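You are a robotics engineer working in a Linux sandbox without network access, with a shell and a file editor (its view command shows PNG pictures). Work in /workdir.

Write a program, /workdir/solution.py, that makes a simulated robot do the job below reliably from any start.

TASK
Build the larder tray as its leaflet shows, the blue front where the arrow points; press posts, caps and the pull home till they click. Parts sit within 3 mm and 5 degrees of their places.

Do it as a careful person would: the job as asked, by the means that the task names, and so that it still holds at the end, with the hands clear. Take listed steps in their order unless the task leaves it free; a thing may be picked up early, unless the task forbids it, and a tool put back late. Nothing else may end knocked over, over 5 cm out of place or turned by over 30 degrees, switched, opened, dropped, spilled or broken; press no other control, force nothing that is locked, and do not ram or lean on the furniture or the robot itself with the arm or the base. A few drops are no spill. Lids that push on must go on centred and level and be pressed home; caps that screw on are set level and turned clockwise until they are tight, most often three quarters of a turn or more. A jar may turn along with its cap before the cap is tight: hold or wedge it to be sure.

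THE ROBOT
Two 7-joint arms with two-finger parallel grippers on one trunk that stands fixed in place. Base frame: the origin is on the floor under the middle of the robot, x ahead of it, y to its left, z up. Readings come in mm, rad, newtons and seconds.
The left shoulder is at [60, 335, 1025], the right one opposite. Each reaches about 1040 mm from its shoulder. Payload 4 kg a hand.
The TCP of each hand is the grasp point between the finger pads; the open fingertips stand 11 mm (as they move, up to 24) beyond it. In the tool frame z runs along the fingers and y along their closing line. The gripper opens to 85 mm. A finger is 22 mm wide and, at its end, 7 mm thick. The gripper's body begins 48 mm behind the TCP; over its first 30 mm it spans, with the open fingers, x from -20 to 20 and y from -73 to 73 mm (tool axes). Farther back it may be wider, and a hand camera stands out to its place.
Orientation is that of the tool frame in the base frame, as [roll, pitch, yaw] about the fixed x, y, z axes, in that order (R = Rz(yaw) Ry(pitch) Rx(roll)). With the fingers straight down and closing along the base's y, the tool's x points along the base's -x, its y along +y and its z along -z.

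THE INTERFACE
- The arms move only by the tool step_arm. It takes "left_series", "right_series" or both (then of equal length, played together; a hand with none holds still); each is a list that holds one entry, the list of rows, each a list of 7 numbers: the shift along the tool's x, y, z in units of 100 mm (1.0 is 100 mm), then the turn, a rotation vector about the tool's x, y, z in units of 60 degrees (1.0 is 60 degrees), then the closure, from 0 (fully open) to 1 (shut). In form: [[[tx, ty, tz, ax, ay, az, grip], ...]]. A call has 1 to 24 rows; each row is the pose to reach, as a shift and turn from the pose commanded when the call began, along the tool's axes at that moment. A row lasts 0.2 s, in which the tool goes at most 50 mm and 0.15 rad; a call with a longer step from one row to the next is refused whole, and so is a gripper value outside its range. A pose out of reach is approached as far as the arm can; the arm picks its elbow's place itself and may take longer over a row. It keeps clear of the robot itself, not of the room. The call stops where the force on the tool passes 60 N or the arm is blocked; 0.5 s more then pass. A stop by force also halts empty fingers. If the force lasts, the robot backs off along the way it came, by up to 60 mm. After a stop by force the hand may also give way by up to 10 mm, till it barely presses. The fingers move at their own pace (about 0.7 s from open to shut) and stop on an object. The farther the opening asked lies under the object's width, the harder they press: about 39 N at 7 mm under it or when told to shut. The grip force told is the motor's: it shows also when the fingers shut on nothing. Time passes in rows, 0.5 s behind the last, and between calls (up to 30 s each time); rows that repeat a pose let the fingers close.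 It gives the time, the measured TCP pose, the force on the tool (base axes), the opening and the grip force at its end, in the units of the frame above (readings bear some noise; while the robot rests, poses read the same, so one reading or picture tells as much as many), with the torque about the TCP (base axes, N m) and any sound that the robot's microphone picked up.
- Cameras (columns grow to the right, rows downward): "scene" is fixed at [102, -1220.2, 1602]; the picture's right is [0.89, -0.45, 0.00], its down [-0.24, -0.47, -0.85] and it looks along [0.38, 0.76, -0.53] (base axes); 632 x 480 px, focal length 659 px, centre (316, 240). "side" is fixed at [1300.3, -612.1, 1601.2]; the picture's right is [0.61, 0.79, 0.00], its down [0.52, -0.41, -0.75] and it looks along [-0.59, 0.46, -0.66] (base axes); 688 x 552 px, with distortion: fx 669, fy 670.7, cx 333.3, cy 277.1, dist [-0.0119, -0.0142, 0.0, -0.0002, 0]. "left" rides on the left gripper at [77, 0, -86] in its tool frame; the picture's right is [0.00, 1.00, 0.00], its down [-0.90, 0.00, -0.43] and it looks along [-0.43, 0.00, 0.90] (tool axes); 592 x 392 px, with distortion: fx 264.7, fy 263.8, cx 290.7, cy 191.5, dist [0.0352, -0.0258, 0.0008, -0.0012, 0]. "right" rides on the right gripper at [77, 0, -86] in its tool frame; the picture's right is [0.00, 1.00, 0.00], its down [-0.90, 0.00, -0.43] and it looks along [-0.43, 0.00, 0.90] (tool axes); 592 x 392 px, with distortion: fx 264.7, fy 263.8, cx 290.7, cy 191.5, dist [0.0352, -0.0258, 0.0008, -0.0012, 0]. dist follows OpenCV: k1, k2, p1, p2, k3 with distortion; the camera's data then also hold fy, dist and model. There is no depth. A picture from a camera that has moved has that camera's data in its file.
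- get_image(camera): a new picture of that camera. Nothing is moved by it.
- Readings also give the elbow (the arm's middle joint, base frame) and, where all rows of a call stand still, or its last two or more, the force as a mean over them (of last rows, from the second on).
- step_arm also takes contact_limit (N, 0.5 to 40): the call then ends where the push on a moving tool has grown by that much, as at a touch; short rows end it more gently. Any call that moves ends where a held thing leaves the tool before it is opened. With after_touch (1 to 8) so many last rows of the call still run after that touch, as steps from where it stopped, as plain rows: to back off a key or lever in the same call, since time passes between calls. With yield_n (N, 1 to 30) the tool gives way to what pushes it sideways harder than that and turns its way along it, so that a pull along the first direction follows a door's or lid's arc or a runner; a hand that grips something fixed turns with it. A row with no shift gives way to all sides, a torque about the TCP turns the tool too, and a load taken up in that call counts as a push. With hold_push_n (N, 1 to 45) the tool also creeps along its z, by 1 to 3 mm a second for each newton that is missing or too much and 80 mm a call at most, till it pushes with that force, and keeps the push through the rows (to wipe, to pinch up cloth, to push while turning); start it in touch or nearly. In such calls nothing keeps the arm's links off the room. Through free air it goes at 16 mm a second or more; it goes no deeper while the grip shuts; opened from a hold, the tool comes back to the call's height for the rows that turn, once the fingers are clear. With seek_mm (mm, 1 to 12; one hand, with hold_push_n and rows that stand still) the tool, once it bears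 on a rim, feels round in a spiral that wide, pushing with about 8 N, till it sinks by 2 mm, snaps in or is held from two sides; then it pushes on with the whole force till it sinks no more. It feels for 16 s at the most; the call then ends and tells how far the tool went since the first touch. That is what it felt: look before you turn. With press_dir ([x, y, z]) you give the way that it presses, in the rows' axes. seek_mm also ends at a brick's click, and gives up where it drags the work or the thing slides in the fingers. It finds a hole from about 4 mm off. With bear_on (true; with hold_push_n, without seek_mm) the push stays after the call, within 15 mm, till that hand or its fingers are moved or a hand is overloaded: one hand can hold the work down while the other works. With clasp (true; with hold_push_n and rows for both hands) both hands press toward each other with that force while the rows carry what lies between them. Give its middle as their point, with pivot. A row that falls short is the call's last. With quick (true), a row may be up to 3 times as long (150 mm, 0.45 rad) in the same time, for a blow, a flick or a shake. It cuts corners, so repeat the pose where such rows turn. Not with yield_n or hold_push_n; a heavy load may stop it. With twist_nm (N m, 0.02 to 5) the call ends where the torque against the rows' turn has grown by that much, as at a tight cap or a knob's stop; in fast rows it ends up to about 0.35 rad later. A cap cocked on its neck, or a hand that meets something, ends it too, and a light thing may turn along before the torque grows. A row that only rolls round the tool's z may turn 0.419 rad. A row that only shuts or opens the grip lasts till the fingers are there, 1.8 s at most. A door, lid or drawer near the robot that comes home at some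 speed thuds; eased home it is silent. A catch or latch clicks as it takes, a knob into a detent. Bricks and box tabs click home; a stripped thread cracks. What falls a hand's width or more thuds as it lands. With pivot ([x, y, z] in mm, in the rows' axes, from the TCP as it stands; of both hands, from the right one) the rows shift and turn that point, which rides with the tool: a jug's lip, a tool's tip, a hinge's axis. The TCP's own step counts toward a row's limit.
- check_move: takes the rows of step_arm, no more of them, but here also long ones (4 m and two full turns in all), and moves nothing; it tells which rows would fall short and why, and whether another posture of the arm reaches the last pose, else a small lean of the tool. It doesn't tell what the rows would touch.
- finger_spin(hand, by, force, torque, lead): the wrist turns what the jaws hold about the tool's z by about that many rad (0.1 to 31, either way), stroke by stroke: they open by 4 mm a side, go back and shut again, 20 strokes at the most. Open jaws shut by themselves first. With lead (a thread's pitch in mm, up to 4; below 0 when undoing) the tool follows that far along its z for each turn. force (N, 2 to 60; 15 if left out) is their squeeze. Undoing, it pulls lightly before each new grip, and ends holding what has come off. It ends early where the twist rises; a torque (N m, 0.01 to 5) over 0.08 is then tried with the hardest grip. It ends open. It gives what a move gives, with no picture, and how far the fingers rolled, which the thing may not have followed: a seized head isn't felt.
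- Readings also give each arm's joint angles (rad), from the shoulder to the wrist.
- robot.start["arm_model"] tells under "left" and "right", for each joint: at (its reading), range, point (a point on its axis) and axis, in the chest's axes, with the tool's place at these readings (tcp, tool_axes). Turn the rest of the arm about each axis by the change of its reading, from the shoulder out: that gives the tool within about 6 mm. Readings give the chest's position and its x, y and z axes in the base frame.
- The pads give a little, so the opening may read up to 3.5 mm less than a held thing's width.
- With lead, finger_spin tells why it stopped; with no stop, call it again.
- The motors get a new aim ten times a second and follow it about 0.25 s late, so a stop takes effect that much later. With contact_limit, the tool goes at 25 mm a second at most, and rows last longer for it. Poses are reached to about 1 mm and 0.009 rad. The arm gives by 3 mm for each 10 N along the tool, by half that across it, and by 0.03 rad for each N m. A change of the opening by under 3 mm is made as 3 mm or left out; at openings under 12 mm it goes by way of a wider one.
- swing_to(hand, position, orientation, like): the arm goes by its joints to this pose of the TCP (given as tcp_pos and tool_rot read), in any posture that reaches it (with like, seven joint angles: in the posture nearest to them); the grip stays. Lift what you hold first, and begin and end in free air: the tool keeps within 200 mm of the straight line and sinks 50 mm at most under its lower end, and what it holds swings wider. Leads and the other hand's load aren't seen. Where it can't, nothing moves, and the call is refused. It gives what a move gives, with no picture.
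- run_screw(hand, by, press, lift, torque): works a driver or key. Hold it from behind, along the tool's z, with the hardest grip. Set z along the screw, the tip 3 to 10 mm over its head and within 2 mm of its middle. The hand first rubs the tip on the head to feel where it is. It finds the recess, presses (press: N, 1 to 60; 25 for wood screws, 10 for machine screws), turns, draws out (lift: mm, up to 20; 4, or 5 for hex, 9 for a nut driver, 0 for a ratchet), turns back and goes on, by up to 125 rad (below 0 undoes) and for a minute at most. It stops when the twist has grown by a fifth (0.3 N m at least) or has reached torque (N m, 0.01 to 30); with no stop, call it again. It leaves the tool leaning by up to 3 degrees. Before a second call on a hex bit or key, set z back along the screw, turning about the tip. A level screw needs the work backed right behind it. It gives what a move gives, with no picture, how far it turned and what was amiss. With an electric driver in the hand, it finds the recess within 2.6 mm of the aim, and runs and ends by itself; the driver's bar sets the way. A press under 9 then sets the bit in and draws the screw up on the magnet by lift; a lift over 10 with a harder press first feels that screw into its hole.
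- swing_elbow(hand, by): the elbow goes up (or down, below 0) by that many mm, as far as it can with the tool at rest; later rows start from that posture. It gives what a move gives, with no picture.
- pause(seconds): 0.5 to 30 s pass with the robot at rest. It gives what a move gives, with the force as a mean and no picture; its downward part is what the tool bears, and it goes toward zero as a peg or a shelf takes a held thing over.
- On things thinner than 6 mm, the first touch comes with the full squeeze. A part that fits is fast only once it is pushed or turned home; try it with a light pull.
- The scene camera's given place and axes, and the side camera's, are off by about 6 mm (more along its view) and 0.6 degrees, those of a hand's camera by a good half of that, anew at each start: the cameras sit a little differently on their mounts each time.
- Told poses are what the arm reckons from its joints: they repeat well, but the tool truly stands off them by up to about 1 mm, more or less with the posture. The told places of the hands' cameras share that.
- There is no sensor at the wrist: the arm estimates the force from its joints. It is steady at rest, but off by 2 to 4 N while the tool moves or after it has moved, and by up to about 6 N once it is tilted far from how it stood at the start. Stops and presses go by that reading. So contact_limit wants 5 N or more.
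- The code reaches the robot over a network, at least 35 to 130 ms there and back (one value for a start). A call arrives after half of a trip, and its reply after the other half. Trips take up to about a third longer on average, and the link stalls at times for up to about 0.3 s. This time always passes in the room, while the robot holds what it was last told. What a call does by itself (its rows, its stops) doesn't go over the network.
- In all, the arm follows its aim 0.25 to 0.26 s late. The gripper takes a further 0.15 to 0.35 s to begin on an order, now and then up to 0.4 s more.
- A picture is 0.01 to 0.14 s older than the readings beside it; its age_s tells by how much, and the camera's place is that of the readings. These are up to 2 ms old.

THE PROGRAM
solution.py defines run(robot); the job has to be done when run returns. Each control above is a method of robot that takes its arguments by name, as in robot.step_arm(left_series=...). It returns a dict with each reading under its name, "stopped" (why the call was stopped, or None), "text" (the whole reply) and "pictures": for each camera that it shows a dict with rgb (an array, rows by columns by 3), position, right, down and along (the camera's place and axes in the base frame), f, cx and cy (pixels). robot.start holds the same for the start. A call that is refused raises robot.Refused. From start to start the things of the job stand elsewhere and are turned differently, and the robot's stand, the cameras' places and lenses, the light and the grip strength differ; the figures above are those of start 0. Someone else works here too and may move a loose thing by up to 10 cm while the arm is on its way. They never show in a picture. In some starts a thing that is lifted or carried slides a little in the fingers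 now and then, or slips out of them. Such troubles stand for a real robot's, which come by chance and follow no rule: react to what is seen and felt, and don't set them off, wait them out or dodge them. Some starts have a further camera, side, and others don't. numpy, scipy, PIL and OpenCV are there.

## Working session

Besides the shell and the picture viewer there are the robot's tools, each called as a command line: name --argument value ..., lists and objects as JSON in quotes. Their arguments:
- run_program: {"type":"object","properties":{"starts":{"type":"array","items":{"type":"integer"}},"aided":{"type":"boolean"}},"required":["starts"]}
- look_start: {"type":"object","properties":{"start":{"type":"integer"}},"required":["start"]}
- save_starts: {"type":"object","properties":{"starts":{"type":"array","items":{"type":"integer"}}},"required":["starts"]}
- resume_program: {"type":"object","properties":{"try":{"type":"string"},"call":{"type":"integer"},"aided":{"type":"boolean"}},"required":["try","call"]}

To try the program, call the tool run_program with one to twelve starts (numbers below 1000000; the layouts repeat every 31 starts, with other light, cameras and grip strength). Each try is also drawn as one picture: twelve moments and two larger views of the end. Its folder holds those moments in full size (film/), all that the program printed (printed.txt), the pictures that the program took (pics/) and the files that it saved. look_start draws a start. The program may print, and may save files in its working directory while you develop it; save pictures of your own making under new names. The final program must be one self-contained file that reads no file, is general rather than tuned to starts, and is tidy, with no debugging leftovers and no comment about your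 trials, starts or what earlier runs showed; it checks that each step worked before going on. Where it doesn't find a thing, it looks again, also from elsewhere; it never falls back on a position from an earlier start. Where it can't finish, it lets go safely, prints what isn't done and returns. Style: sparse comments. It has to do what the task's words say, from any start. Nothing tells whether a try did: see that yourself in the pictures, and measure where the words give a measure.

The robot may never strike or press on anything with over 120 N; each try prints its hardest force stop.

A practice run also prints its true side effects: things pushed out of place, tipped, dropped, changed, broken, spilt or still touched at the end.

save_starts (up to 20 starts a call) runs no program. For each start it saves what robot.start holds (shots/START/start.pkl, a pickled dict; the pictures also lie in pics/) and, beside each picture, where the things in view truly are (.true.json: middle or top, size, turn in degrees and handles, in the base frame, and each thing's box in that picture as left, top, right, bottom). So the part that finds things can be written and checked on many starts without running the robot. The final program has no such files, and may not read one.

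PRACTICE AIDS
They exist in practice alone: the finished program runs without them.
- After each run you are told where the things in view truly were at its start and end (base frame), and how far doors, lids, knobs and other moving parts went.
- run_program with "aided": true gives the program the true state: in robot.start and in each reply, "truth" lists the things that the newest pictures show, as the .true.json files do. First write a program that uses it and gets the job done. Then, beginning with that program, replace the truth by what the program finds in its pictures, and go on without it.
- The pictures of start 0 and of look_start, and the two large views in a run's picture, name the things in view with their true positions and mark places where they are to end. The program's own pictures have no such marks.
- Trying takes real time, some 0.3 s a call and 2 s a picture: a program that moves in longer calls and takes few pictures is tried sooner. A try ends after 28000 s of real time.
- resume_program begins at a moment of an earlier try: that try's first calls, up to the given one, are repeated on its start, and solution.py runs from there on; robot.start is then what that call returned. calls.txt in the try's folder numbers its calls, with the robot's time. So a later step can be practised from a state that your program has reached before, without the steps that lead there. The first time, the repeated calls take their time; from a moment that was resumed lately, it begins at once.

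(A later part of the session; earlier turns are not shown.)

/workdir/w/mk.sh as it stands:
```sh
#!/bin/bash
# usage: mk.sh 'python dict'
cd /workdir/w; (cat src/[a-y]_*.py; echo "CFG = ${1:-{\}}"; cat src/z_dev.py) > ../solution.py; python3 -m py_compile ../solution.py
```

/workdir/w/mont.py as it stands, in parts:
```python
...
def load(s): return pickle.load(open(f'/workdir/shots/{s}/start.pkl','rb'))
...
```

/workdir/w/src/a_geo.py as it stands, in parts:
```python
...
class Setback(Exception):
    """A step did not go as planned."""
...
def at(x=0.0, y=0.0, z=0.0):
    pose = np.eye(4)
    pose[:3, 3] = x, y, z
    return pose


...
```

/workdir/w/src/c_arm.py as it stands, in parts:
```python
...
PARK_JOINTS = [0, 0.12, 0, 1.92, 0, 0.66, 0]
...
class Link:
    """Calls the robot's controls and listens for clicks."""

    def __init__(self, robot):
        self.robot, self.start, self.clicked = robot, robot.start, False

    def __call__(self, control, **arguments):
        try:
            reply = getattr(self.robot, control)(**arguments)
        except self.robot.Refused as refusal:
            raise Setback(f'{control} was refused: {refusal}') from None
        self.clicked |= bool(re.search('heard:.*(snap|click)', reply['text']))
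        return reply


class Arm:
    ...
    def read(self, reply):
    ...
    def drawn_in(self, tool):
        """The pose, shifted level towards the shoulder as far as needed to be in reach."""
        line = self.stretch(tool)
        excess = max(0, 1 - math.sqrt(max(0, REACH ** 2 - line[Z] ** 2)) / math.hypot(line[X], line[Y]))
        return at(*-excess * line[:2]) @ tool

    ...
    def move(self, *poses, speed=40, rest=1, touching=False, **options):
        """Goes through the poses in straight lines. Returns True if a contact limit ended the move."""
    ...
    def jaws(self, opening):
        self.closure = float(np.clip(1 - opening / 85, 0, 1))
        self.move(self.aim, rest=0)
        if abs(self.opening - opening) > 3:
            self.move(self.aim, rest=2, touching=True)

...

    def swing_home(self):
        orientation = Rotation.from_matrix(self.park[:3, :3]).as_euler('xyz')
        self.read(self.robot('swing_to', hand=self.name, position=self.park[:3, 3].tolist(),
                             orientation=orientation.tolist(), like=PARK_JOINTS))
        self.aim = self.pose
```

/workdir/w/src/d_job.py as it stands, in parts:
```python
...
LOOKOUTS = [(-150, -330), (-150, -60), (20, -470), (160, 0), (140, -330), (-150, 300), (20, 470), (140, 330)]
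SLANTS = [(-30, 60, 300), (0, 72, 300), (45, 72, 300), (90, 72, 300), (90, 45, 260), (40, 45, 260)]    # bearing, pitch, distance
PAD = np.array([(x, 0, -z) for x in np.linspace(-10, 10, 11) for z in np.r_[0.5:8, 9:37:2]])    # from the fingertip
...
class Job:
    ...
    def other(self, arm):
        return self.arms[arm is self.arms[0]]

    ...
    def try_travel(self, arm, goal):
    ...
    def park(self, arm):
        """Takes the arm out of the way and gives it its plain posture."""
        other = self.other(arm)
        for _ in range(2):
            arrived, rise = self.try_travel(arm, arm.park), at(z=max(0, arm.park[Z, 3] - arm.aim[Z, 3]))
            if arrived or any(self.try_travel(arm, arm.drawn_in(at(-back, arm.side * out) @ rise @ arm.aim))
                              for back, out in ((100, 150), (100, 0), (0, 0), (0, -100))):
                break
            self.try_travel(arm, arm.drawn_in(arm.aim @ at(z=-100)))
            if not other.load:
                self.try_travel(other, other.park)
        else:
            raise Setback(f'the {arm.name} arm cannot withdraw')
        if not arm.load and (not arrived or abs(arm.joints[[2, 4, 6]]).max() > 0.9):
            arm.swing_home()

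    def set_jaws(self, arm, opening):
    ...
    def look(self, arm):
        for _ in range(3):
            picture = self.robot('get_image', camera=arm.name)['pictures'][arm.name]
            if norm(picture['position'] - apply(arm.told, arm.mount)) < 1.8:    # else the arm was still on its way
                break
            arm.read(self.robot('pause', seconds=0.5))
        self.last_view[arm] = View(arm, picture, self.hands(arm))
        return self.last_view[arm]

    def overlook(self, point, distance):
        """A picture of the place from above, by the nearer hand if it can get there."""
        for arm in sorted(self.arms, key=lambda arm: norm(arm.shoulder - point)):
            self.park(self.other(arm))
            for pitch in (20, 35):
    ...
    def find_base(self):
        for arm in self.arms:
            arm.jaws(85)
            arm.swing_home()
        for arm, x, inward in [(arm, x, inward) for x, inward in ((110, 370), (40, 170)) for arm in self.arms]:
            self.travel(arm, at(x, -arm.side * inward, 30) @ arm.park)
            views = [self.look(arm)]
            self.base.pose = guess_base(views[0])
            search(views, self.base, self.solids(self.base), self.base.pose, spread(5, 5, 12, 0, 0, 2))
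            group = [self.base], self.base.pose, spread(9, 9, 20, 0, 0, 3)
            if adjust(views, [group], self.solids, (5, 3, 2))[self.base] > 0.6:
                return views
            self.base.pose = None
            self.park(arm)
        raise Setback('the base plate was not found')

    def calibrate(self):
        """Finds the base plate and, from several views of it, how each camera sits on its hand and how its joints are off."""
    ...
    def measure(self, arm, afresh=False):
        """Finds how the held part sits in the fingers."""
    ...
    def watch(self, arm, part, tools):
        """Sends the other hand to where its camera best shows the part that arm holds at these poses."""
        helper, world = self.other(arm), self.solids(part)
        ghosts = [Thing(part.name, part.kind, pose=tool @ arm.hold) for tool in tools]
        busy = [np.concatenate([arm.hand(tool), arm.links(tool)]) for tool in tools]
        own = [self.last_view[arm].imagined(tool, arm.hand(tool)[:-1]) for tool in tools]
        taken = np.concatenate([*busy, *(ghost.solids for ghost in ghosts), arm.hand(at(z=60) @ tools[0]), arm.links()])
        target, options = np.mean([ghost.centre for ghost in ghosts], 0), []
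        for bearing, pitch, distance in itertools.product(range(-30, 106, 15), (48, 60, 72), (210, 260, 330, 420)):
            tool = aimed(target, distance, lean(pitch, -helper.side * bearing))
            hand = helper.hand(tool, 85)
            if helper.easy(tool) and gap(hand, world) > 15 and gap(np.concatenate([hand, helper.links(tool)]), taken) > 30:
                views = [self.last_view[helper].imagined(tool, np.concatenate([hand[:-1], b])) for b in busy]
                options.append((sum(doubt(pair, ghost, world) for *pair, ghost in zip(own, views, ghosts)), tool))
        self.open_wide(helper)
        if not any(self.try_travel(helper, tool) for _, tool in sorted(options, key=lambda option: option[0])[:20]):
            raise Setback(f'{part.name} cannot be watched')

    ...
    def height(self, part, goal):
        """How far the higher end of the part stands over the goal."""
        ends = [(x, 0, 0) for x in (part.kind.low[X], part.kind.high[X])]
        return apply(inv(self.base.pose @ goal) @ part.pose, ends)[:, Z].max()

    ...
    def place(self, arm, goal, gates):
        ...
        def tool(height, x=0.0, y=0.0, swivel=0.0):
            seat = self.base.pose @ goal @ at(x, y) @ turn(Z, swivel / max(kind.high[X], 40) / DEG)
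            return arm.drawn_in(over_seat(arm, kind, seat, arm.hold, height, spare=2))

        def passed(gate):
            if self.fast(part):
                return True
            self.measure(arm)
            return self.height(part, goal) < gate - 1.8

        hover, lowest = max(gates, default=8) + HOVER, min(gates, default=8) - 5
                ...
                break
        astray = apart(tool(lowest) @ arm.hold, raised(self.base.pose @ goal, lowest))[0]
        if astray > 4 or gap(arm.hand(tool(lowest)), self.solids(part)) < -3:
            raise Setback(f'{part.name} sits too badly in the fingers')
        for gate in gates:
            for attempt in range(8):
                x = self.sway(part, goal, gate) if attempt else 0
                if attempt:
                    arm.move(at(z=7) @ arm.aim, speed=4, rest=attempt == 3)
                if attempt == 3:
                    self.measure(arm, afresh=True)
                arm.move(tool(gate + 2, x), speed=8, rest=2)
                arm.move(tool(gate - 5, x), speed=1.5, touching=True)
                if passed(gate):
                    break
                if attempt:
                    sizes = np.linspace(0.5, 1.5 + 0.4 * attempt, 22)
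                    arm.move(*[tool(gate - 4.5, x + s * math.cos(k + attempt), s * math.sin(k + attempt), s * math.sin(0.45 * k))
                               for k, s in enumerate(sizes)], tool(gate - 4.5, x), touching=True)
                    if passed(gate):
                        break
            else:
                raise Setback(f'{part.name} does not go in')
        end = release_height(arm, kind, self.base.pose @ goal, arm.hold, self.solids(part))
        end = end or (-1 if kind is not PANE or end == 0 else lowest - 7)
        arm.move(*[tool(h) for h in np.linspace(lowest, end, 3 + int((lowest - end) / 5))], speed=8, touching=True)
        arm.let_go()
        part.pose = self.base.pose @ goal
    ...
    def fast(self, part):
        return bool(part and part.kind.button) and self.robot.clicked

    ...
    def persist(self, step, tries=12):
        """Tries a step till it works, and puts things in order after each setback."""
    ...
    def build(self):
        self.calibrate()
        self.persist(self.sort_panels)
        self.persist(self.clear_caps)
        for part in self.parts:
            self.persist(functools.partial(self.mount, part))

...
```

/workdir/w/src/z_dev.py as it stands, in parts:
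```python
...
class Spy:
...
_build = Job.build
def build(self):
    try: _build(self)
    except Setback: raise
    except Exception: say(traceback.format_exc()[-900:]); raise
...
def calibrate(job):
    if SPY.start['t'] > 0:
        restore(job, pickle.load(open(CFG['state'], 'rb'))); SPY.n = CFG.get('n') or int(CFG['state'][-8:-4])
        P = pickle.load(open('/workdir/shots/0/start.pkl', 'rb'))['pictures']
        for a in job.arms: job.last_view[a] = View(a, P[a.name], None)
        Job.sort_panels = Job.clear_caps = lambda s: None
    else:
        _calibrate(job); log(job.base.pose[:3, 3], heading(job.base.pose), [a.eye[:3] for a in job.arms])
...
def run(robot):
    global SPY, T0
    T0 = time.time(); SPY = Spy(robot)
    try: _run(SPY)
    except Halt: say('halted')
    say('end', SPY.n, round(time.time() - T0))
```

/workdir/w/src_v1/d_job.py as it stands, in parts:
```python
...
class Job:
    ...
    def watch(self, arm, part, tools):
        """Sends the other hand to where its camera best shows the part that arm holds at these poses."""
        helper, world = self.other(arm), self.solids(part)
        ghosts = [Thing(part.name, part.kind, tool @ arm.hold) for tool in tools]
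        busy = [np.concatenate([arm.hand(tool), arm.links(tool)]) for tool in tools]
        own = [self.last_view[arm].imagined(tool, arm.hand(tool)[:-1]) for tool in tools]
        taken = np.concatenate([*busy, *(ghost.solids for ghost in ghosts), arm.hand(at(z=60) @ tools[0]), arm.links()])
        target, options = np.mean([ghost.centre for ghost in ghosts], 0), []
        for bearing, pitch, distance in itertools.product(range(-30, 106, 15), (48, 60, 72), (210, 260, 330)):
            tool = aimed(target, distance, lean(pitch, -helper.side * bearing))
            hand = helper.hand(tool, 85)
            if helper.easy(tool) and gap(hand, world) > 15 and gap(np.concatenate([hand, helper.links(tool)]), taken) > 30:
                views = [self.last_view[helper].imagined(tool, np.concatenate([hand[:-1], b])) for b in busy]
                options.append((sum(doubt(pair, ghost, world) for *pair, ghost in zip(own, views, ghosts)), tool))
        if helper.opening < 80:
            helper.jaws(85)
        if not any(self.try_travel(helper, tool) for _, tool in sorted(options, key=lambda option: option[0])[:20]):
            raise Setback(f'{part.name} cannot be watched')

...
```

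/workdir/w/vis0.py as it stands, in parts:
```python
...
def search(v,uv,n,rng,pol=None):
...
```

View /workdir/runs/042_start2018/v0812_cap3.jpg

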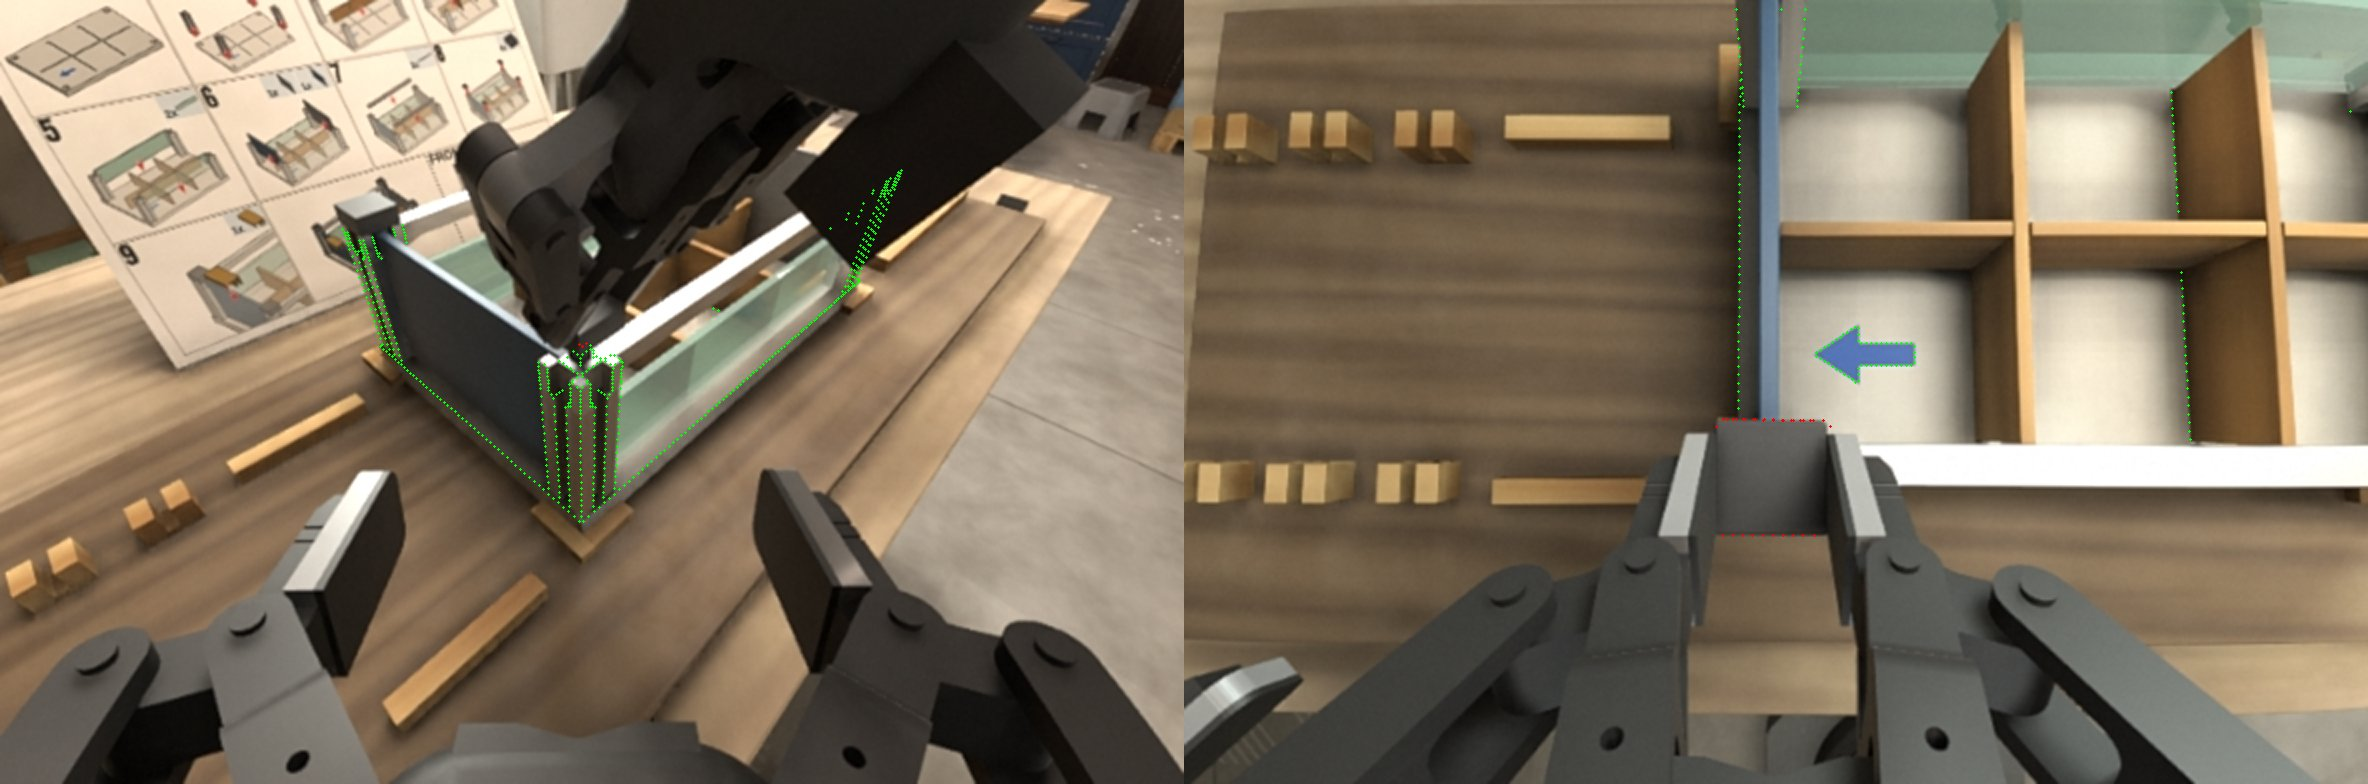

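```bash
cd /workdir; cp -r w/src w/src_v11; cat > w/e21.py <<'EOF'
import re
def sub(path, old, new):
    s = open(path).read(); assert s.count(old) == 1, (path, old, s.count(old)); open(path, 'w').write(s.replace(old, new))
A, J = 'w/src/c_arm.py', 'w/src/d_job.py'
sub(A, '''"""Calls the robot's controls and listens for clicks."""''', '''"""Calls the robot's controls and listens for a part that clicks home or pops off again."""''')
sub(A, """        self.clicked |= bool(re.search('heard:.*(snap|click)', reply['text']))
""", """        for sound in re.findall('snap|click|pop', ' '.join(re.findall('heard:.*', reply['text']))):
            self.clicked = sound != 'pop'
""")
sub(A, """    def swing_home(self):
        orientation = Rotation.from_matrix(self.park[:3, :3]).as_euler('xyz')
        self.read(self.robot('swing_to', hand=self.name, position=self.park[:3, 3].tolist(),
                             orientation=orientation.tolist(), like=PARK_JOINTS))
        self.aim = self.pose
""", """    def swing_home(self):
        \"\"\"Tells whether the robot found a way to the plain posture.\"\"\"
        orientation = Rotation.from_matrix(self.park[:3, :3]).as_euler('xyz')
        try:
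            self.read(self.robot('swing_to', hand=self.name, position=self.park[:3, 3].tolist(),
                                 orientation=orientation.tolist(), like=PARK_JOINTS))
        except Setback:
            return False
        self.aim = self.pose
        return True
""")
sub(J, """        for _ in range(2):
            arrived, rise = self.try_travel(arm, arm.park), at(z=max(0, arm.park[Z, 3] - arm.aim[Z, 3]))
            if arrived or any(self.try_travel(arm, arm.drawn_in(at(-back, arm.side * out) @ rise @ arm.aim))
                              for back, out in ((100, 150), (100, 0), (0, 0), (0, -100))):
                break
            self.try_travel(arm, arm.drawn_in(arm.aim @ at(z=-100)))
            if not other.load:
                self.try_travel(other, other.park)
        else:
            raise Setback(f'the {arm.name} arm cannot withdraw')
        if not arm.load and (not arrived or abs(arm.joints[[2, 4, 6]]).max() > 0.9):
            arm.swing_home()
""", """        for _ in range(3):
            lifted = at(z=max(0, arm.park[Z, 3] - arm.aim[Z, 3])) @ arm.aim
            for pose in (arm.park, *(arm.drawn_in(at(-back, arm.side * out) @ lifted) for back, out in RETREATS)):
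                if self.try_travel(arm, pose):
                    plain = pose is arm.park and abs(arm.joints[[2, 4, 6]]).max() < 0.9
                    if plain or arm.load or arm.swing_home():
                        return
            self.try_travel(arm, arm.drawn_in(arm.aim @ at(z=-100)))
            if not other.load:
                self.try_travel(other, other.park)
        raise Setback(f'the {arm.name} arm cannot withdraw')
""")
sub(J, """SLANTS = [""", """RETREATS = [(100, 150), (100, 0), (0, 0), (0, -100)]    # back and outward
SLANTS = [""")
sub(J, """            arm.jaws(85)
            arm.swing_home()
""", """            arm.jaws(85)
            if not arm.swing_home():
                self.park(arm)
""")
sub(J, "(210, 260, 330, 420)", "(210, 260, 330)")
sub(J, """        def passed(gate):
            if self.fast(part):
                return True
            self.measure(arm)
            return self.height(part, goal) < gate - 1.8
""", """        def move(*poses, **options):
            if not self.fast(part):
                arm.move(*poses, **options)

        def passed(gate):
            if not self.fast(part):
                self.measure(arm)
            return self.fast(part) or self.height(part, goal) < gate - 1.8
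""")
sub(J, """                    arm.move(at(z=7) @ arm.aim, speed=4, rest=attempt == 3)
                if attempt == 3:
                    self.measure(arm, afresh=True)
                arm.move(tool(gate + 2, x), speed=8, rest=2)
                arm.move(tool(gate - 5, x), speed=1.5, touching=True)
""", """                    move(at(z=7) @ arm.aim, speed=4, rest=attempt == 3)
                if attempt == 3:
                    self.measure(arm, afresh=True)
                move(tool(gate + 2, x), speed=8, rest=2)
                move(tool(gate - 5, x), speed=1.5, touching=True)
""")
sub(J, """                    arm.move(*[tool(gate - 4.5, x + s * math.cos(k + attempt), s * math.sin(k + attempt), s * math.sin(0.45 * k))
                               for k, s in enumerate(sizes)], tool(gate - 4.5, x), touching=True)
""", """                    move(*[tool(gate - 4.5, x + s * math.cos(k + attempt), s * math.sin(k + attempt), s * math.sin(0.45 * k))
                           for k, s in enumerate(sizes)], tool(gate - 4.5, x), touching=True)
""")
sub(J, "        self.calibrate()\n", "        self.persist(self.calibrate, 3)\n")
EOF
python3 w/e21.py; grep -n "fit\[" runs/042_start2018/log.txt | cut -c1-220 | awk -F'true' '{print $1 ~ /seat/ ? substr($1,1,44) $2 : ""}' | grep -v '^$' | cut -c1-100
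```

```text
19:  fit[160] t=232 post 1 q=0.76/0.92 moved[ 0.1  -1.34 -0.5 ] yaw 0.0 tilt 0
20:  fit[168] t=237 post 1 q=0.74/0.98 moved[-0.11 -1.42 -1.18] yaw 0.0 tilt 0
21:  fit[178] t=245 post 1 q=0.82/0.93 moved[-0.12 -1.2  -0.8 ] yaw 1.0 tilt 0
22:  fit[188] t=253 post 1 q=0.79/0.91 moved[-0.15 -1.33 -0.7 ] yaw 0.0 tilt 0
27:  fit[218] t=301 post 2 q=0.81/0.98 moved[-0.67 -0.97 -0.21] yaw 0.0 tilt 1
28:  fit[221] t=302 post 2 q=0.79/0.98 moved[-0.59 -0.53 -0.8 ] yaw 0.0 tilt 0
29:  fit[226] t=307 post 2 q=0.77/0.90 moved[-1.09 -0.85  0.25] yaw 1.0 tilt 0
30:  fit[231] t=312 post 2 q=0.80/0.97 moved[-0.85 -0.68  0.11] yaw 1.0 tilt 0
35:  fit[259] t=354 post 3 q=0.71/0.95 moved[-0.14 -0.21 -1.28] yaw -90.0 tilt 0
36:  fit[264] t=360 post 3 q=0.70/0.90 moved[-0.42 -0.63 -0.43] yaw -90.0 tilt 0
37:  fit[269] t=367 post 3 q=0.74/0.94 moved[-0.15 -0.69  0.37] yaw -89.0 tilt 0
42:  fit[302] t=422 post 4 q=0.75/0.97 moved[-0.81 -0.73 -0.39] yaw -90.0 tilt 0
43:  fit[309] t=428 post 4 q=0.75/0.97 moved[-0.55 -0.57 -1.09] yaw -90.0 tilt 0
44:  fit[314] t=433 post 4 q=0.77/0.96 moved[-0.69 -0.51 -0.87] yaw -90.0 tilt 0
45:  fit[319] t=438 post 4 q=0.79/0.97 moved[-1.18 -0.82 -0.36] yaw -90.0 tilt 0
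50:  fit[351] t=494 long divider q=0.89/0.94[-0.38 -1.21  0.33] yaw -90.0 tilt 0
51:  fit[356] t=502 long divider q=0.91/0.91[-0.86 -0.47  0.43] yaw -90.0 tilt 1
52:  fit[361] t=507 long divider q=0.90/0.96[-0.46 -0.56  0.47] yaw -90.0 tilt 0
56:  fit[382] t=539 cross divider 1 q=0.90/0[-0.57 -0.72 -0.39] yaw -90.0 tilt 0
57:  fit[389] t=547 cross divider 1 q=0.93/0[-0.05 -0.38  0.77] yaw -90.0 tilt 1
58:  fit[393] t=551 cross divider 1 q=0.92/0[ 0.01 -0.38  0.91] yaw -90.0 tilt 1
59:  fit[397] t=555 cross divider 1 q=0.86/0[ 0.03 -0.08  1.17] yaw -90.0 tilt 1
60:  fit[407] t=564 cross divider 1 q=0.88/0[-0.31 -0.29  0.82] yaw -90.0 tilt 1
64:  fit[427] t=590 cross divider 2 q=0.80/0[ 0.02 -0.83  0.14] yaw -90.0 tilt 1
65:  fit[432] t=596 cross divider 2 q=0.88/0[-0.05 -0.52  0.51] yaw -90.0 tilt 1
66:  fit[436] t=600 cross divider 2 q=0.89/0[-0.09 -0.4   0.31] yaw -90.0 tilt 1
67:  fit[440] t=604 cross divider 2 q=0.92/0[-0.46 -0.33  0.58] yaw -90.0 tilt 1
68:  fit[445] t=608 cross divider 2 q=0.92/0[-0.53 -0.12  1.01] yaw -90.0 tilt 1
69:  fit[450] t=613 cross divider 2 q=0.91/0[ 0.32 -0.88  0.71] yaw -90.0 tilt 0
73:  fit[474] t=667 side pane 1 q=0.93/0.89 [-0.67 -1.22  1.08] yaw -90.0 tilt 7
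74:  fit[477] t=670 side pane 1 q=0.92/0.87 [-1.01 -1.28  0.71] yaw -90.0 tilt 5
75:  fit[482] t=675 side pane 1 q=0.83/0.89 [-1.4  -1.77  0.46] yaw -90.0 tilt 5
76:  fit[486] t=679 side pane 1 q=0.87/0.91 [-0.62 -1.36  0.68] yaw -90.0 tilt 5
77:  fit[491] t=685 side pane 1 q=0.93/0.91 [-0.34 -0.89  0.99] yaw -90.0 tilt 0
81:  fit[514] t=718 side pane 2 q=0.89/0.88 [-0.76 -1.45  0.2 ] yaw -90.0 tilt 0
82:  fit[524] t=727 side pane 2 q=0.86/0.96 [-1.   -1.21  0.25] yaw -90.0 tilt 1
83:  fit[533] t=734 side pane 2 q=0.90/0.89 [-0.97 -0.94  0.68] yaw -90.0 tilt 1
84:  fit[543] t=746 side pane 2 q=0.92/0.84 [-0.39 -0.58  0.8 ] yaw -90.0 tilt 0
88:  fit[564] t=776 back panel q=0.90/0.96 m[-0.61  0.38  1.09] yaw -90.0 tilt 0
89:  fit[569] t=780 back panel q=0.85/0.95 m[-0.38  0.98  1.43] yaw -90.0 tilt 0
90:  fit[574] t=785 back panel q=0.84/0.96 m[0.07 0.03 1.05] yaw -90.0 tilt 1
91:  fit[578] t=789 back panel q=0.86/0.96 m[0.33 0.01 1.15] yaw -90.0 tilt 0
92:  fit[583] t=797 back panel q=0.89/0.93 m[ 0.44 -0.04  0.43] yaw -90.0 tilt 0
96:  fit[607] t=828 front panel q=0.85/0.88 [-0.03 -0.64  0.62] yaw -90.0 tilt 0
97:  fit[612] t=834 front panel q=0.83/0.87 [-0.33  0.16  0.43] yaw -90.0 tilt 1
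98:  fit[616] t=838 front panel q=0.84/0.87 [-0.81 -0.23  0.41] yaw -90.0 tilt 1
99:  fit[621] t=846 front panel q=0.88/0.85 [ 0.09 -0.14  0.69] yaw -90.0 tilt 0
103:  fit[650] t=894 rail 1 q=0.92/0.56 move[-1.05 -1.    0.94] yaw -90.0 tilt 7
104:  fit[660] t=906 rail 1 q=0.91/0.45 move[-1.26 -0.79  0.32] yaw -90.0 tilt 6
105:  fit[670] t=916 rail 1 q=0.87/0.47 move[-0.26 -0.94 -0.23] yaw -90.0 tilt 0
109:  fit[688] t=948 rail 2 q=0.93/0.80 move[-1.24 -0.35  0.73] yaw -90.0 tilt 0
110:  fit[695] t=957 rail 2 q=0.90/0.70 move[-0.44 -0.12  0.33] yaw -90.0 tilt 0
111:  fit[700] t=964 rail 2 q=0.97/0.66 move[-1.07 -0.6   0.07] yaw -90.0 tilt 0
119:  fit[725] t=1001 cap 1 q=0.85/0.93 move[-0.32 -1.09  0.02] yaw -90.0 tilt 1
120:  fit[730] t=1006 cap 1 q=0.83/0.81 move[-0.02 -0.81  0.32] yaw -90.0 tilt 1
121:  fit[735] t=1011 cap 1 q=0.77/0.87 move[-0.93 -0.58  0.27] yaw -90.0 tilt 0
129:  fit[768] t=1054 cap 2 q=0.77/0.84 move[-0.44 -0.73 -0.2 ] yaw -90.0 tilt 1
130:  fit[775] t=1060 cap 2 q=0.72/0.89 move[-0.51 -0.8   0.08] yaw -90.0 tilt 1
131:  fit[780] t=1064 cap 2 q=0.83/0.90 move[-0.8  -1.1  -0.04] yaw -90.0 tilt 0
138:  fit[809] t=1104 cap 3 q=0.78/0.77 move[-0.99 -0.89 -3.14] yaw -180.0 tilt 2
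139:  fit[812] t=1108 cap 3 q=0.72/0.76 move[-0.95 -0.28 -4.36] yaw 180.0 tilt 2
140:  fit[817] t=1115 cap 3 q=0.72/0.76 move[-0.41 -0.25 -4.22] yaw 180.0 tilt 2
147:  fit[841] t=1155 cap 4 q=0.78/0.82 move
148:  fit[844] t=1156 cap 4 q=0.79/0.75 move
149:  fit[847] t=1160 cap 4 q=0.80/0.73 move
150:  fit[852] t=1167 cap 4 q=0.89/0.78 move
151:  fit[857] t=1173 cap 4 q=0.80/0.76 move
156:  fit[889] t=1222 pull q=0.81/0.19 moved
157:  fit[894] t=1226 pull q=0.87/0.02 moved
158:  fit[899] t=1232 pull q=0.86/0.27 moved
159:  fit[904] t=1239 pull q=0.80/0.31 moved
```

```bash
cd /workdir; cat > w/e22.py <<'EOF'
def sub(path, old, new):
    s = open(path).read(); assert s.count(old) == 1, (path, old, s.count(old)); open(path, 'w').write(s.replace(old, new))
A, J = 'w/src/c_arm.py', 'w/src/d_job.py'
sub(J, """        for arm in self.arms:
            arm.jaws(85)
            if not arm.swing_home():
                self.park(arm)
        for arm, x, inward""", """        for arm, x, inward""")
sub(J, """        self.persist(self.calibrate, 3)
""", """        for arm in self.arms:
            arm.jaws(85)
            if not arm.swing_home():
                self.park(arm)
        self.persist(self.calibrate, 3)
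""")
D = 'w/src/z_dev.py'
sub(D, """    try: _build(self)
""", """    try:
        if SPY.start['t'] > 0:
            calibrate(self)
            for part in self.parts: self.persist(functools.partial(self.mount, part))
        else: _build(self)
""")
EOF
python3 w/e22.py; w/mk.sh '{"halt":6, "state":"/workdir/runs/042_start2018/s0789.pkl"}'; sed -n 785,792p runs/042_start2018/calls.txt; tail -3 runs/042_start2018/calls.txt; grep -n "swing_to" runs/042_start2018/calls.txt | head -8
```

```text
785 1070.5 s step_arm
786 1071.9 s step_arm
787 1073.3 s step_arm
788 1074.7 s step_arm
789 1076.7 s step_arm
790 1077.4 s check_move
791 1081.8 s step_arm
792 1083.2 s step_arm
914 1255.0 s step_arm
915 1255.2 s check_move
916 1260.3 s step_arm
2:2 7.6 s swing_to
4:4 18.8 s swing_to
37:37 62.9 s swing_to
69:69 107.8 s swing_to
98:98 148.5 s swing_to
112:112 166.2 s swing_to
124:124 186.6 s swing_to
458:458 644.3 s swing_to
```

resume_program --try "042_start2018" --call 789 --aided true

```text
start 2018: the program crashed; ended at 1075 s after 0 calls; force stops 0; side effects: none; picture: runs/043_start2018/film.png
truly, at the start (base frame, mm): side pane middle [695.0, 490.0, 785.0], turned 0.0 degrees; gallery rail middle [695.0, 335.0, 770.0], turned 0.0 degrees; side pane middle [695.0, 440.0, 785.0], turned 0.0 degrees; gallery rail middle [695.0, 287.0, 770.0], turned 0.0 degrees; front panel middle [763.0, -348.0, 803.0], turned -90.0 degrees; back panel middle [763.0, -296.0, 803.0], turned -90.0 degrees; long divider middle [695.0, 388.0, 781.0], turned 0.0 degrees; cross divider middle [763.0, -244.0, 781.0], turned -90.0 degrees; cross divider middle [763.0, -192.0, 781.0], turned -90.0 degrees; corner post middle [625.0, -171.0, 811.0], turned -90.0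 degrees; post cap middle [533.0, -217.0, 758.0], turned -100.0 degrees; corner post middle [625.0, -227.0, 811.0], turned -90.0 degrees; post cap middle [582.0, -234.0, 758.0], turned -158.0 degrees; corner post middle [625.0, -283.0, 811.0], turned -90.0 degrees; post cap middle [578.0, -16.0, 758.0], turned -101.0 degrees; corner post middle [625.0, -339.0, 811.0], turned -90.0 degrees
truly, at the end (base frame, mm): side pane middle [625.0, 69.0, 797.0], turned -90.0 degrees; gallery rail middle [805.0, 71.0, 854.0], turned -90.0 degrees; side pane middle [805.0, 71.0, 797.0], turned -90.0 degrees; gallery rail middle [625.0, 70.0, 854.0], turned -90.0 degrees; front panel middle [715.0, 220.0, 815.0], turned -90.0 degrees; back panel middle [717.0, -80.0, 815.0], turned -90.0 degrees; long divider middle [715.0, 70.0, 788.0], turned -90.0 degrees; cross divider middle [716.0, 120.0, 788.0], turned -90.0 degrees; cross divider middle [715.0, 20.0, 788.0], turned -90.0 degrees; corner post middle [805.0, 220.0, 814.0], turned 0.0 degrees; post cap middle [805.0, 220.0, 870.0], turned -90.0 degrees; corner post middle [805.0, -80.0, 814.0], turned 0.0 degrees; post cap middle [582.0, -234.0, 758.0], turned -158.0 degrees; corner post middle [625.0, 220.0, 814.0], turned -89.0 degrees; post cap middle [805.0, -80.0, 870.0], turned -90.0 degrees; corner post middle [625.0, -80.0, 814.0], turned -89.0 degrees
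Traceback (most recent call last):
  File "solution.py", line 2096, in run
    try: _run(SPY)
         ~~~~^^^^^
  File "solution.py", line 1912, in run
    job = Job(robot)
  File "solution.py", line 1067, in __init__
    self.arms = [Arm(self.robot, 'left'), Arm(self.robot, 'right')]
                 ~~~^^^^^^^^^^^^^^^^^^^^
  File "solution.py", line 778, in __init__
    self.mount = apply(inv(self.told), robot.start['pictures'][name]['position'])
                                       ~~~~~~~~~~~~~~~~~~~~~~~^^^^^^
KeyError: 'left'
```

```bash
cd /workdir; python3 - <<'EOF'
p='w/src/z_dev.py'; s=open(p).read()
s=s.replace("    T0 = time.time(); SPY = Spy(robot)\n", "    T0 = time.time(); SPY = Spy(robot)\n    if SPY.start['t'] > 0: SPY.start = {**SPY.start, 'pictures': {h: robot.get_image(camera=h)['pictures'][h] for h in ('left', 'right')}}\n")
open(p,'w').write(s)
EOF
w/mk.sh '{"halt":6, "state":"/workdir/runs/042_start2018/s0789.pkl"}'; sed -n 789,790p runs/042_start2018/calls.txt; tail -2 runs/043_start2018/calls.txt
```

```text
789 1076.7 s step_arm
790 1077.4 s check_move
788 1073.1 s step_arm
789 1075.0 s step_arm
```

resume_program --try "042_start2018" --call 789 --aided true

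```text
start 2018: the program ran to its end; ended at 1477 s after 249 calls; force stops 0; side effects: none; picture: runs/044_start2018/film.png
truly, at the start (base frame, mm): side pane middle [695.0, 490.0, 785.0], turned 0.0 degrees; gallery rail middle [695.0, 335.0, 770.0], turned 0.0 degrees; side pane middle [695.0, 440.0, 785.0], turned 0.0 degrees; gallery rail middle [695.0, 287.0, 770.0], turned 0.0 degrees; front panel middle [763.0, -348.0, 803.0], turned -90.0 degrees; back panel middle [763.0, -296.0, 803.0], turned -90.0 degrees; long divider middle [695.0, 388.0, 781.0], turned 0.0 degrees; cross divider middle [763.0, -244.0, 781.0], turned -90.0 degrees; cross divider middle [763.0, -192.0, 781.0], turned -90.0 degrees; corner post middle [625.0, -171.0, 811.0], turned -90.0 degrees; post cap middle [533.0, -217.0, 758.0], turned -100.0 degrees; corner post middle [625.0, -227.0, 811.0], turned -90.0 degrees; post cap middle [582.0, -234.0, 758.0], turned -158.0 degrees; corner post middle [625.0, -283.0, 811.0], turned -90.0 degrees; post cap middle [578.0, -16.0, 758.0], turned -101.0 degrees; corner post middle [625.0, -339.0, 811.0], turned -90.0 degrees
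truly, at the end (base frame, mm): side pane middle [624.0, 69.0, 797.0], turned -90.0 degrees; gallery rail middle [805.0, 70.0, 854.0], turned -90.0 degrees; side pane middle [804.0, 71.0, 797.0], turned -90.0 degrees; gallery rail middle [624.0, 70.0, 854.0], turned -90.0 degrees; front panel middle [714.0, 220.0, 815.0], turned -90.0 degrees; back panel middle [716.0, -80.0, 815.0], turned -90.0 degrees; long divider middle [715.0, 69.0, 788.0], turned -90.0 degrees; cross divider middle [715.0, 120.0, 788.0], turned -90.0 degrees; cross divider middle [715.0, 20.0, 788.0], turned -90.0 degrees; corner post middle [804.0, 220.0, 814.0], turned 1.0 degrees; post cap middle [804.0, 220.0, 870.0], turned -90.0 degrees; corner post middle [805.0, -80.0, 814.0], turned 0.0 degrees; post cap middle [624.0, 219.0, 870.0], turned -180.0 degrees; corner post middle [624.0, 219.0, 814.0], turned -89.0 degrees; post cap middle [805.0, -80.0, 870.0], turned -90.0 degrees; corner post middle [625.0, -81.0, 814.0], turned -89.0 degrees
  fit[807] t=1101 cap 3 q=0.69/0.77 moved[-0.56  0.6   0.43  0.09  3.04 -0.09] seat[ 1.73  1.12 22.3   0.05  3.12  0.05] true[-0.24 -0.36 -0.05] yaw 180.0 tilt 3
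  fit[813] t=1109 cap 3 q=0.49/0.75 moved[-0.04 -0.04  2.61 -0.    1.9  -0.13] seat[-0.41 -0.07 24.74 -0.09  1.92 -0.38] true[-0.45 -0.57 -0.5 ] yaw 179.0 tilt 2
Setback: cap 3 does not go in
   [880] stopped in row 16 (right hand): the force on the tool changed by as much as was asked; the commanded pose now lies on the row's line, as far along as the tool got
  settle[908] cap 3 0.92 shares [0.84 0.85 0.91 0.92 0.91 0.91] odds 0.81 at [ -40. -510.  -22.] up [ 0.01 -0.    1.  ] gap 0.1 moved 0 true[-1.39 -0.28 -0.04] yaw -179.0 tilt 0
  fit[965] t=1377 cap 4 q=0.83/0.77 moved[-0.8  -1.68 -1.35 -3.19  0.13  0.1 ] seat[ 0.09 -2.61 20.28 -3.47  0.25 -0.09] 
  fit[1008] t=1436 pull q=0.84/0.11 moved[ 0.07 -0.59  2.   -0.11  3.13 -0.13] seat[ 1.56 -1.71 29.99 -0.17  3.16 -0.4 ] 
The tray is built.
end 1036 816
```

```bash
cd /workdir; grep -n "fit\[8\|plan" runs/044_start2018/log.txt | cut -c1-230 | head -40; awk '$1>=800 && $1<=878' runs/044_start2018/moves.txt | cut -c1-95
```

```text
2:  plan cap 3: right cost 15/4 w 27/36 roll 0 dir [-0.01 -0.   -1.  ] patch [-0. -4.  2.] strain [-43.  43.  84.] drag None (0s)
3:  plan cap 4: right cost 15/4 w 27/36 roll 0 dir [ 0.43  0.2  -0.88] patch [ 4. -0.  2.] strain [ 6. 11. 15.] drag None (0s)
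4:  plan cap 3: right cost 15/4 w 27/36 roll 0 dir [ 0.43  0.2  -0.88] patch [ 4. -0.  2.] strain [ 6. 11. 15.] drag None (0s)
6:  fit[807] t=1101 cap 3 q=0.69/0.77 moved[-0.56  0.6   0.43  0.09  3.04 -0.09] seat[ 1.73  1.12 22.3   0.05  3.12  0.05] true[-0.24 -0.36 -0.05] yaw 180.0 tilt 3
7:  fit[810] t=1105 cap 3 q=0.75/0.77 moved[-0.15  0.25 -2.41 -0.71 -2.18  0.5 ] seat[-0.73  0.52 18.15 -0.91 -1.98  0.7 ] true[-0.29  0.15  3.09] yaw 180.0 tilt 2
8:  fit[813] t=1109 cap 3 q=0.49/0.75 moved[-0.04 -0.04  2.61 -0.    1.9  -0.13] seat[-0.41 -0.07 24.74 -0.09  1.92 -0.38] true[-0.45 -0.57 -0.5 ] yaw 179.0 tilt 2
9:  fit[818] t=1116 cap 3 q=0.80/0.71 moved[-0.03 -0.43  2.95  0.04 -1.92 -0.1 ] seat[-0.15 -0.48  5.15  0.05 -1.83  0.03] true[-0.6  -0.95 -2.91] yaw 180.0 tilt 2
10:  fit[823] t=1122 cap 3 q=0.85/0.73 moved[-0.12  0.14  0.59  0.05 -0.32 -0.15] seat[-0.48  0.01  5.58  0.1  -0.32  0.11] true[-0.77 -0.58 -3.34] yaw 180.0 tilt 2
11:  fit[826] t=1130 cap 3 q=0.80/0.71 moved[-0.04 -0.08  0.25  0.06 -0.01 -0.22] seat[-0.79 -0.31  5.79 -0.14 -0.04 -0.18] true[-1.   -0.86 -3.54] yaw 180.0 tilt 2
12:  fit[831] t=1136 cap 3 q=0.85/0.70 moved[ 0.18  0.    0.33  0.   -0.1  -0.16] seat[-0.42 -0.36  6.15 -0.19  0.08 -0.26] true[-0.71 -0.88 -3.91] yaw 180.0 tilt 2
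13:  fit[834] t=1144 cap 3 q=0.76/0.72 moved[ 0.26  0.07 -0.35 -0.03 -0.17 -0.06] seat[-0.44 -0.32  5.84 -0.23  0.09  0.08] true[-0.63 -0.88 -3.6 ] yaw -180.0 tilt 3
14:  fit[837] t=1148 cap 3 q=0.76/0.72 moved[-0.13 -0.19  0.   -0.    0.39  0.  ] seat[-0.41 -0.12  9.61  0.02  0.31  0.03] true[-0.67 -0.68 -4.37] yaw -180.0 tilt 3
15:  fit[841] t=1153 cap 3 q=0.71/0.75 moved[-0.01 -0.08  0.04  0.02 -0.16 -0.12] seat[-0.66 -0.64  5.91 -0.3  -0.08 -0.07] true[-0.92 -1.18 -3.66] yaw -180.0 tilt 2
16:  fit[844] t=1161 cap 3 q=0.74/0.71 moved[-0.07  0.17  0.17 -0.   -0.06 -0.04] seat[-0.39 -0.54  6.03 -0.31  0.15  0.18] true[-0.7  -0.97 -3.79] yaw -179.0 tilt 2
17:  fit[849] t=1167 cap 3 q=0.79/0.72 moved[ 0.    0.18  0.04 -0.    0.   -0.06] seat[-0.56 -0.48  6.05 -0.26  0.09  0.2 ] true[-0.88 -0.89 -3.81] yaw -179.0 tilt 2
18:  fit[852] t=1175 cap 3 q=0.72/0.73 moved[-0.05  0.01  0.03 -0.01  0.01 -0.05] seat[-0.53 -0.71  6.04 -0.31 -0.12 -0.34] true[-0.85 -1.2  -3.8 ] yaw -180.0 tilt 2
19:  fit[857] t=1183 cap 3 q=0.79/0.72 moved[-0.16 -0.2  -0.13 -0.04 -0.14  0.07] seat[-0.44 -0.63  5.96 -0.16 -0.03  0.03] true[-0.7  -1.09 -3.72] yaw -180.0 tilt 2
20:  fit[860] t=1190 cap 3 q=0.72/0.71 moved[ 0.28 -0.1  -0.3  -0.06 -0.13  0.03] seat[-0.09 -0.2   5.9  -0.17  0.   -0.16] true[-0.99 -0.55 -3.66] yaw -180.0 tilt 2
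21:  fit[865] t=1197 cap 3 q=0.72/0.71 moved[-0.26 -0.13  0.22 -0.04 -0.03  0.  ] seat[-0.42 -0.22  5.96 -0.06  0.2  -0.14] true[-0.22 -0.63 -3.72] yaw -180.0 tilt 3
22:  fit[868] t=1204 cap 3 q=0.72/0.70 moved[ 0.2   0.31  0.12  0.02 -0.08 -0.03] seat[-0.35 -0.23  5.98  0.06  0.07 -0.05] true[-0.42 -1.14 -3.73] yaw -180.0 tilt 3
23:  fit[873] t=1211 cap 3 q=0.72/0.71 moved[-0.19 -0.37 -0.31 -0.02 -0.19  0.04] seat[-0.12 -0.39  5.81 -0.22  0.1   0.02] true[-0.3  -0.39 -3.57] yaw -179.0 tilt 3
24:  fit[876] t=1219 cap 3 q=0.76/0.70 moved[ 0.26  0.04  0.16 -0.05  0.01 -0.05] seat[-0.33 -0.1   5.97 -0.37  0.11  0.16] true[-0.25 -1.01 -3.73] yaw -179.0 tilt 3
33:  plan cap 3: right cost 12/3 w 27/36 roll 0 dir [ 0.49  0.01 -0.87] patch [0. 0. 2.] strain [-3.  8. 13.] drag None (0s)
34:  plan cap 4: right cost 15/4 w 27/36 roll 0 dir [-0.01 -0.   -1.  ] patch [-0. -4.  2.] strain [-43.  43.  84.] drag None (0s)
35:  plan cap 3: right cost 12/3 w 27/36 roll 0 dir [ 0.49  0.01 -0.87] patch [0. 0. 2.] strain [-3.  8. 13.] drag None (0s)
42:  plan cap 4: right cost 13/1 w 27/36 roll 0 dir [-0.01  0.17 -0.99] patch [-0. -4.  2.] strain [-45.  46.  82.] drag None (0s)
43:  plan cap 4: right cost 13/1 w 27/36 roll 0 dir [-0.01  0.17 -0.99] patch [-0. -4.  2.] strain [-45.  46.  82.] drag None (0s)
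51:  plan pull: right cost 32/24 w 56/65 roll 0 dir [-0.    0.82 -0.57] patch [12.  0.  5.] strain [-33.  80.  56.] drag None (1s)
800 1090.5 step_arm r 3 p [574.7, -239.2, 780.3] f [0.6, -0.7, 1.2] w 27.2 40.4 q [-0.1   0.72 
801 1092.4 step_arm r 4 p [575.1, -239.1, 808.7] f [2.3, -0.3, -3.9] w 27.2 40.9 q [-0.13  0.66
803 1097.0 step_arm r 19 p [613.8, 218.4, 913.8] f [0.2, -1.7, -2.2] w 27.2 40.9 q [ 0.99  1.06
805 1101.0 step_arm l 10 p [546.1, 295.2, 909.7] f [0.9, 1.4, 1.7] w 85.2 0.1 q [-0.43  0.8   0
808 1104.9 step_arm r 2 p [617.6, 219.1, 912.6] f [0.4, -0.5, -1.5] w 27.2 40.8 q [ 0.95  1.1  
811 1108.8 step_arm r 2 p [616.1, 220.3, 916.2] f [0.6, -0.4, -2.3] w 27.2 40.4 q [ 0.98  1.09 
814 1112.6 step_arm r 2 p [616.4, 219.7, 913.4] f [-0.3, -0.8, -2.7] w 27.2 40.1 q [ 0.96  1.11
815 1114.0 step_arm r 4 p [617.2, 220.3, 900.6] f [0.5, -3.3, 0.0] w 27.2 40.9 q [ 0.96  1.12  
816 1115.8 step_arm r 6 p [616.7, 220.2, 894.0] f [0.9, -1.6, 0.3] w 27.2 40.7 q [ 0.96  1.12  
819 1119.4 step_arm r 2 p [616.5, 220.2, 901.2] f [0.8, -1.4, -2.9] w 27.2 40.6 q [ 0.96  1.12 
820 1120.6 step_arm r 3 p [615.7, 219.8, 897.8] f [0.8, -2.3, -0.8] w 27.2 40.8 q [ 0.98  1.1  
821 1122.4 step_arm r 6 p [616.1, 219.9, 893.5] f [0.6, -1.3, 3.0] w 27.2 41.0 q [ 0.98  1.1   
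824 1130.1 step_arm r 24 p [616.2, 220.0, 893.4] f [0.0, -1.4, 2.7] w 27.2 40.2 q [ 0.99  1.1  
827 1133.4 step_arm r 2 p [615.8, 219.9, 896.4] f [0.4, -0.5, -2.1] w 27.2 41.0 q [ 0.99  1.09 
828 1134.6 step_arm r 3 p [615.8, 219.9, 896.9] f [0.5, -0.8, -2.2] w 27.2 40.7 q [ 0.99  1.09 
829 1136.4 step_arm r 6 p [616.0, 220.0, 893.4] f [0.2, -0.2, 3.1] w 27.2 40.8 q [ 0.99  1.09  
832 1144.1 step_arm r 24 p [616.1, 220.0, 893.4] f [0.5, -1.1, 4.2] w 27.2 41.3 q [ 0.99  1.09 
835 1147.6 step_arm r 3 p [616.1, 219.7, 897.2] f [-0.3, 0.1, -0.3] w 27.2 41.3 q [ 0.99  1.09 
838 1151.1 step_arm r 3 p [616.1, 219.8, 896.8] f [-0.1, 0.1, -0.8] w 27.2 40.0 q [ 0.99  1.09 
839 1152.9 step_arm r 6 p [616.4, 220.0, 893.5] f [1.4, 0.3, 3.4] w 27.2 40.7 q [ 0.98  1.09  0
842 1161.0 step_arm r 24 p [616.0, 219.9, 893.4] f [1.8, -1.0, 2.7] w 27.2 40.5 q [ 0.99  1.08 
845 1164.3 step_arm r 2 p [615.5, 219.5, 896.3] f [1.7, -0.2, -2.2] w 27.2 40.7 q [ 0.99  1.09 
846 1165.5 step_arm r 3 p [615.6, 219.5, 895.8] f [1.7, -0.1, -1.2] w 27.2 41.2 q [ 0.99  1.09 
847 1167.3 step_arm r 6 p [616.2, 220.0, 893.4] f [0.3, -1.0, 4.1] w 27.2 41.3 q [ 0.99  1.08  
850 1175.0 step_arm r 24 p [616.2, 220.4, 893.4] f [-0.1, -2.5, 3.4] w 27.2 41.2 q [ 0.99  1.09
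853 1179.2 step_arm r 2 p [615.8, 219.2, 898.3] f [0.4, -0.3, -3.1] w 27.2 41.2 q [ 0.98  1.09 
854 1181.1 step_arm r 3 p [615.7, 219.5, 896.3] f [0.5, -0.1, -1.9] w 27.2 40.8 q [ 0.98  1.09 
855 1182.9 step_arm r 6 p [615.8, 220.1, 893.4] f [1.6, -0.9, 3.4] w 27.2 40.4 q [ 0.99  1.09  
858 1190.5 step_arm r 24 p [615.3, 219.5, 893.6] f [1.7, -1.2, 2.2] w 27.2 40.6 q [ 0.99  1.09 
861 1193.8 step_arm r 2 p [615.1, 219.7, 896.0] f [1.5, -1.0, -2.8] w 27.2 40.8 q [ 0.99  1.09 
862 1194.9 step_arm r 3 p [615.2, 219.7, 896.6] f [1.0, -1.0, -2.9] w 27.2 41.0 q [ 0.99  1.09 
863 1196.7 step_arm r 6 p [615.2, 219.5, 893.4] f [1.0, -2.0, 2.6] w 27.2 40.6 q [ 1.    1.09  
866 1204.5 step_arm r 24 p [614.6, 219.3, 893.3] f [-1.1, -1.2, 3.8] w 27.2 40.6 q [ 1.    1.08
869 1208.0 step_arm r 2 p [614.7, 219.1, 896.8] f [1.0, -1.6, -2.2] w 27.2 41.3 q [ 0.99  1.08 
870 1209.1 step_arm r 3 p [614.6, 219.1, 896.7] f [1.0, -1.8, -2.2] w 27.2 40.5 q [ 0.99  1.08 
871 1210.9 step_arm r 6 p [614.2, 219.1, 893.4] f [2.4, -2.2, 2.8] w 27.2 41.0 q [ 1.    1.08  
874 1218.8 step_arm r 24 p [614.4, 218.7, 893.4] f [-0.1, -1.0, 1.6] w 27.2 41.2 q [ 1.    1.07
877 1223.4 step_arm r 4 p [613.7, 219.1, 920.3] f [0.2, -0.3, -2.9] w 27.2 41.5 q [ 0.99  1.06 
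```

```bash
cd /workdir; python3 - <<'EOF'
import cv2, numpy as np, pickle
ims=[]
for n,p in (('0807','0806'),('0823','0822')):
    im=cv2.imread(f'runs/044_start2018/v{n}_cap3.jpg')
    raw=pickle.load(open(f'runs/044_start2018/p{p}.pkl','rb'))['pic']['rgb'][...,::-1]
    raw=cv2.resize(np.clip((raw/255.)**0.55*255,0,255).astype(np.uint8),None,fx=2,fy=2,interpolation=cv2.INTER_CUBIC)
    ims.append(np.hstack([cv2.resize(x[270:440,490:680],None,fx=3,fy=3,interpolation=cv2.INTER_CUBIC) for x in (im,raw)]))
cv2.imwrite('w/z.png',np.vstack(ims))
EOF
```

```text
(no output)
```

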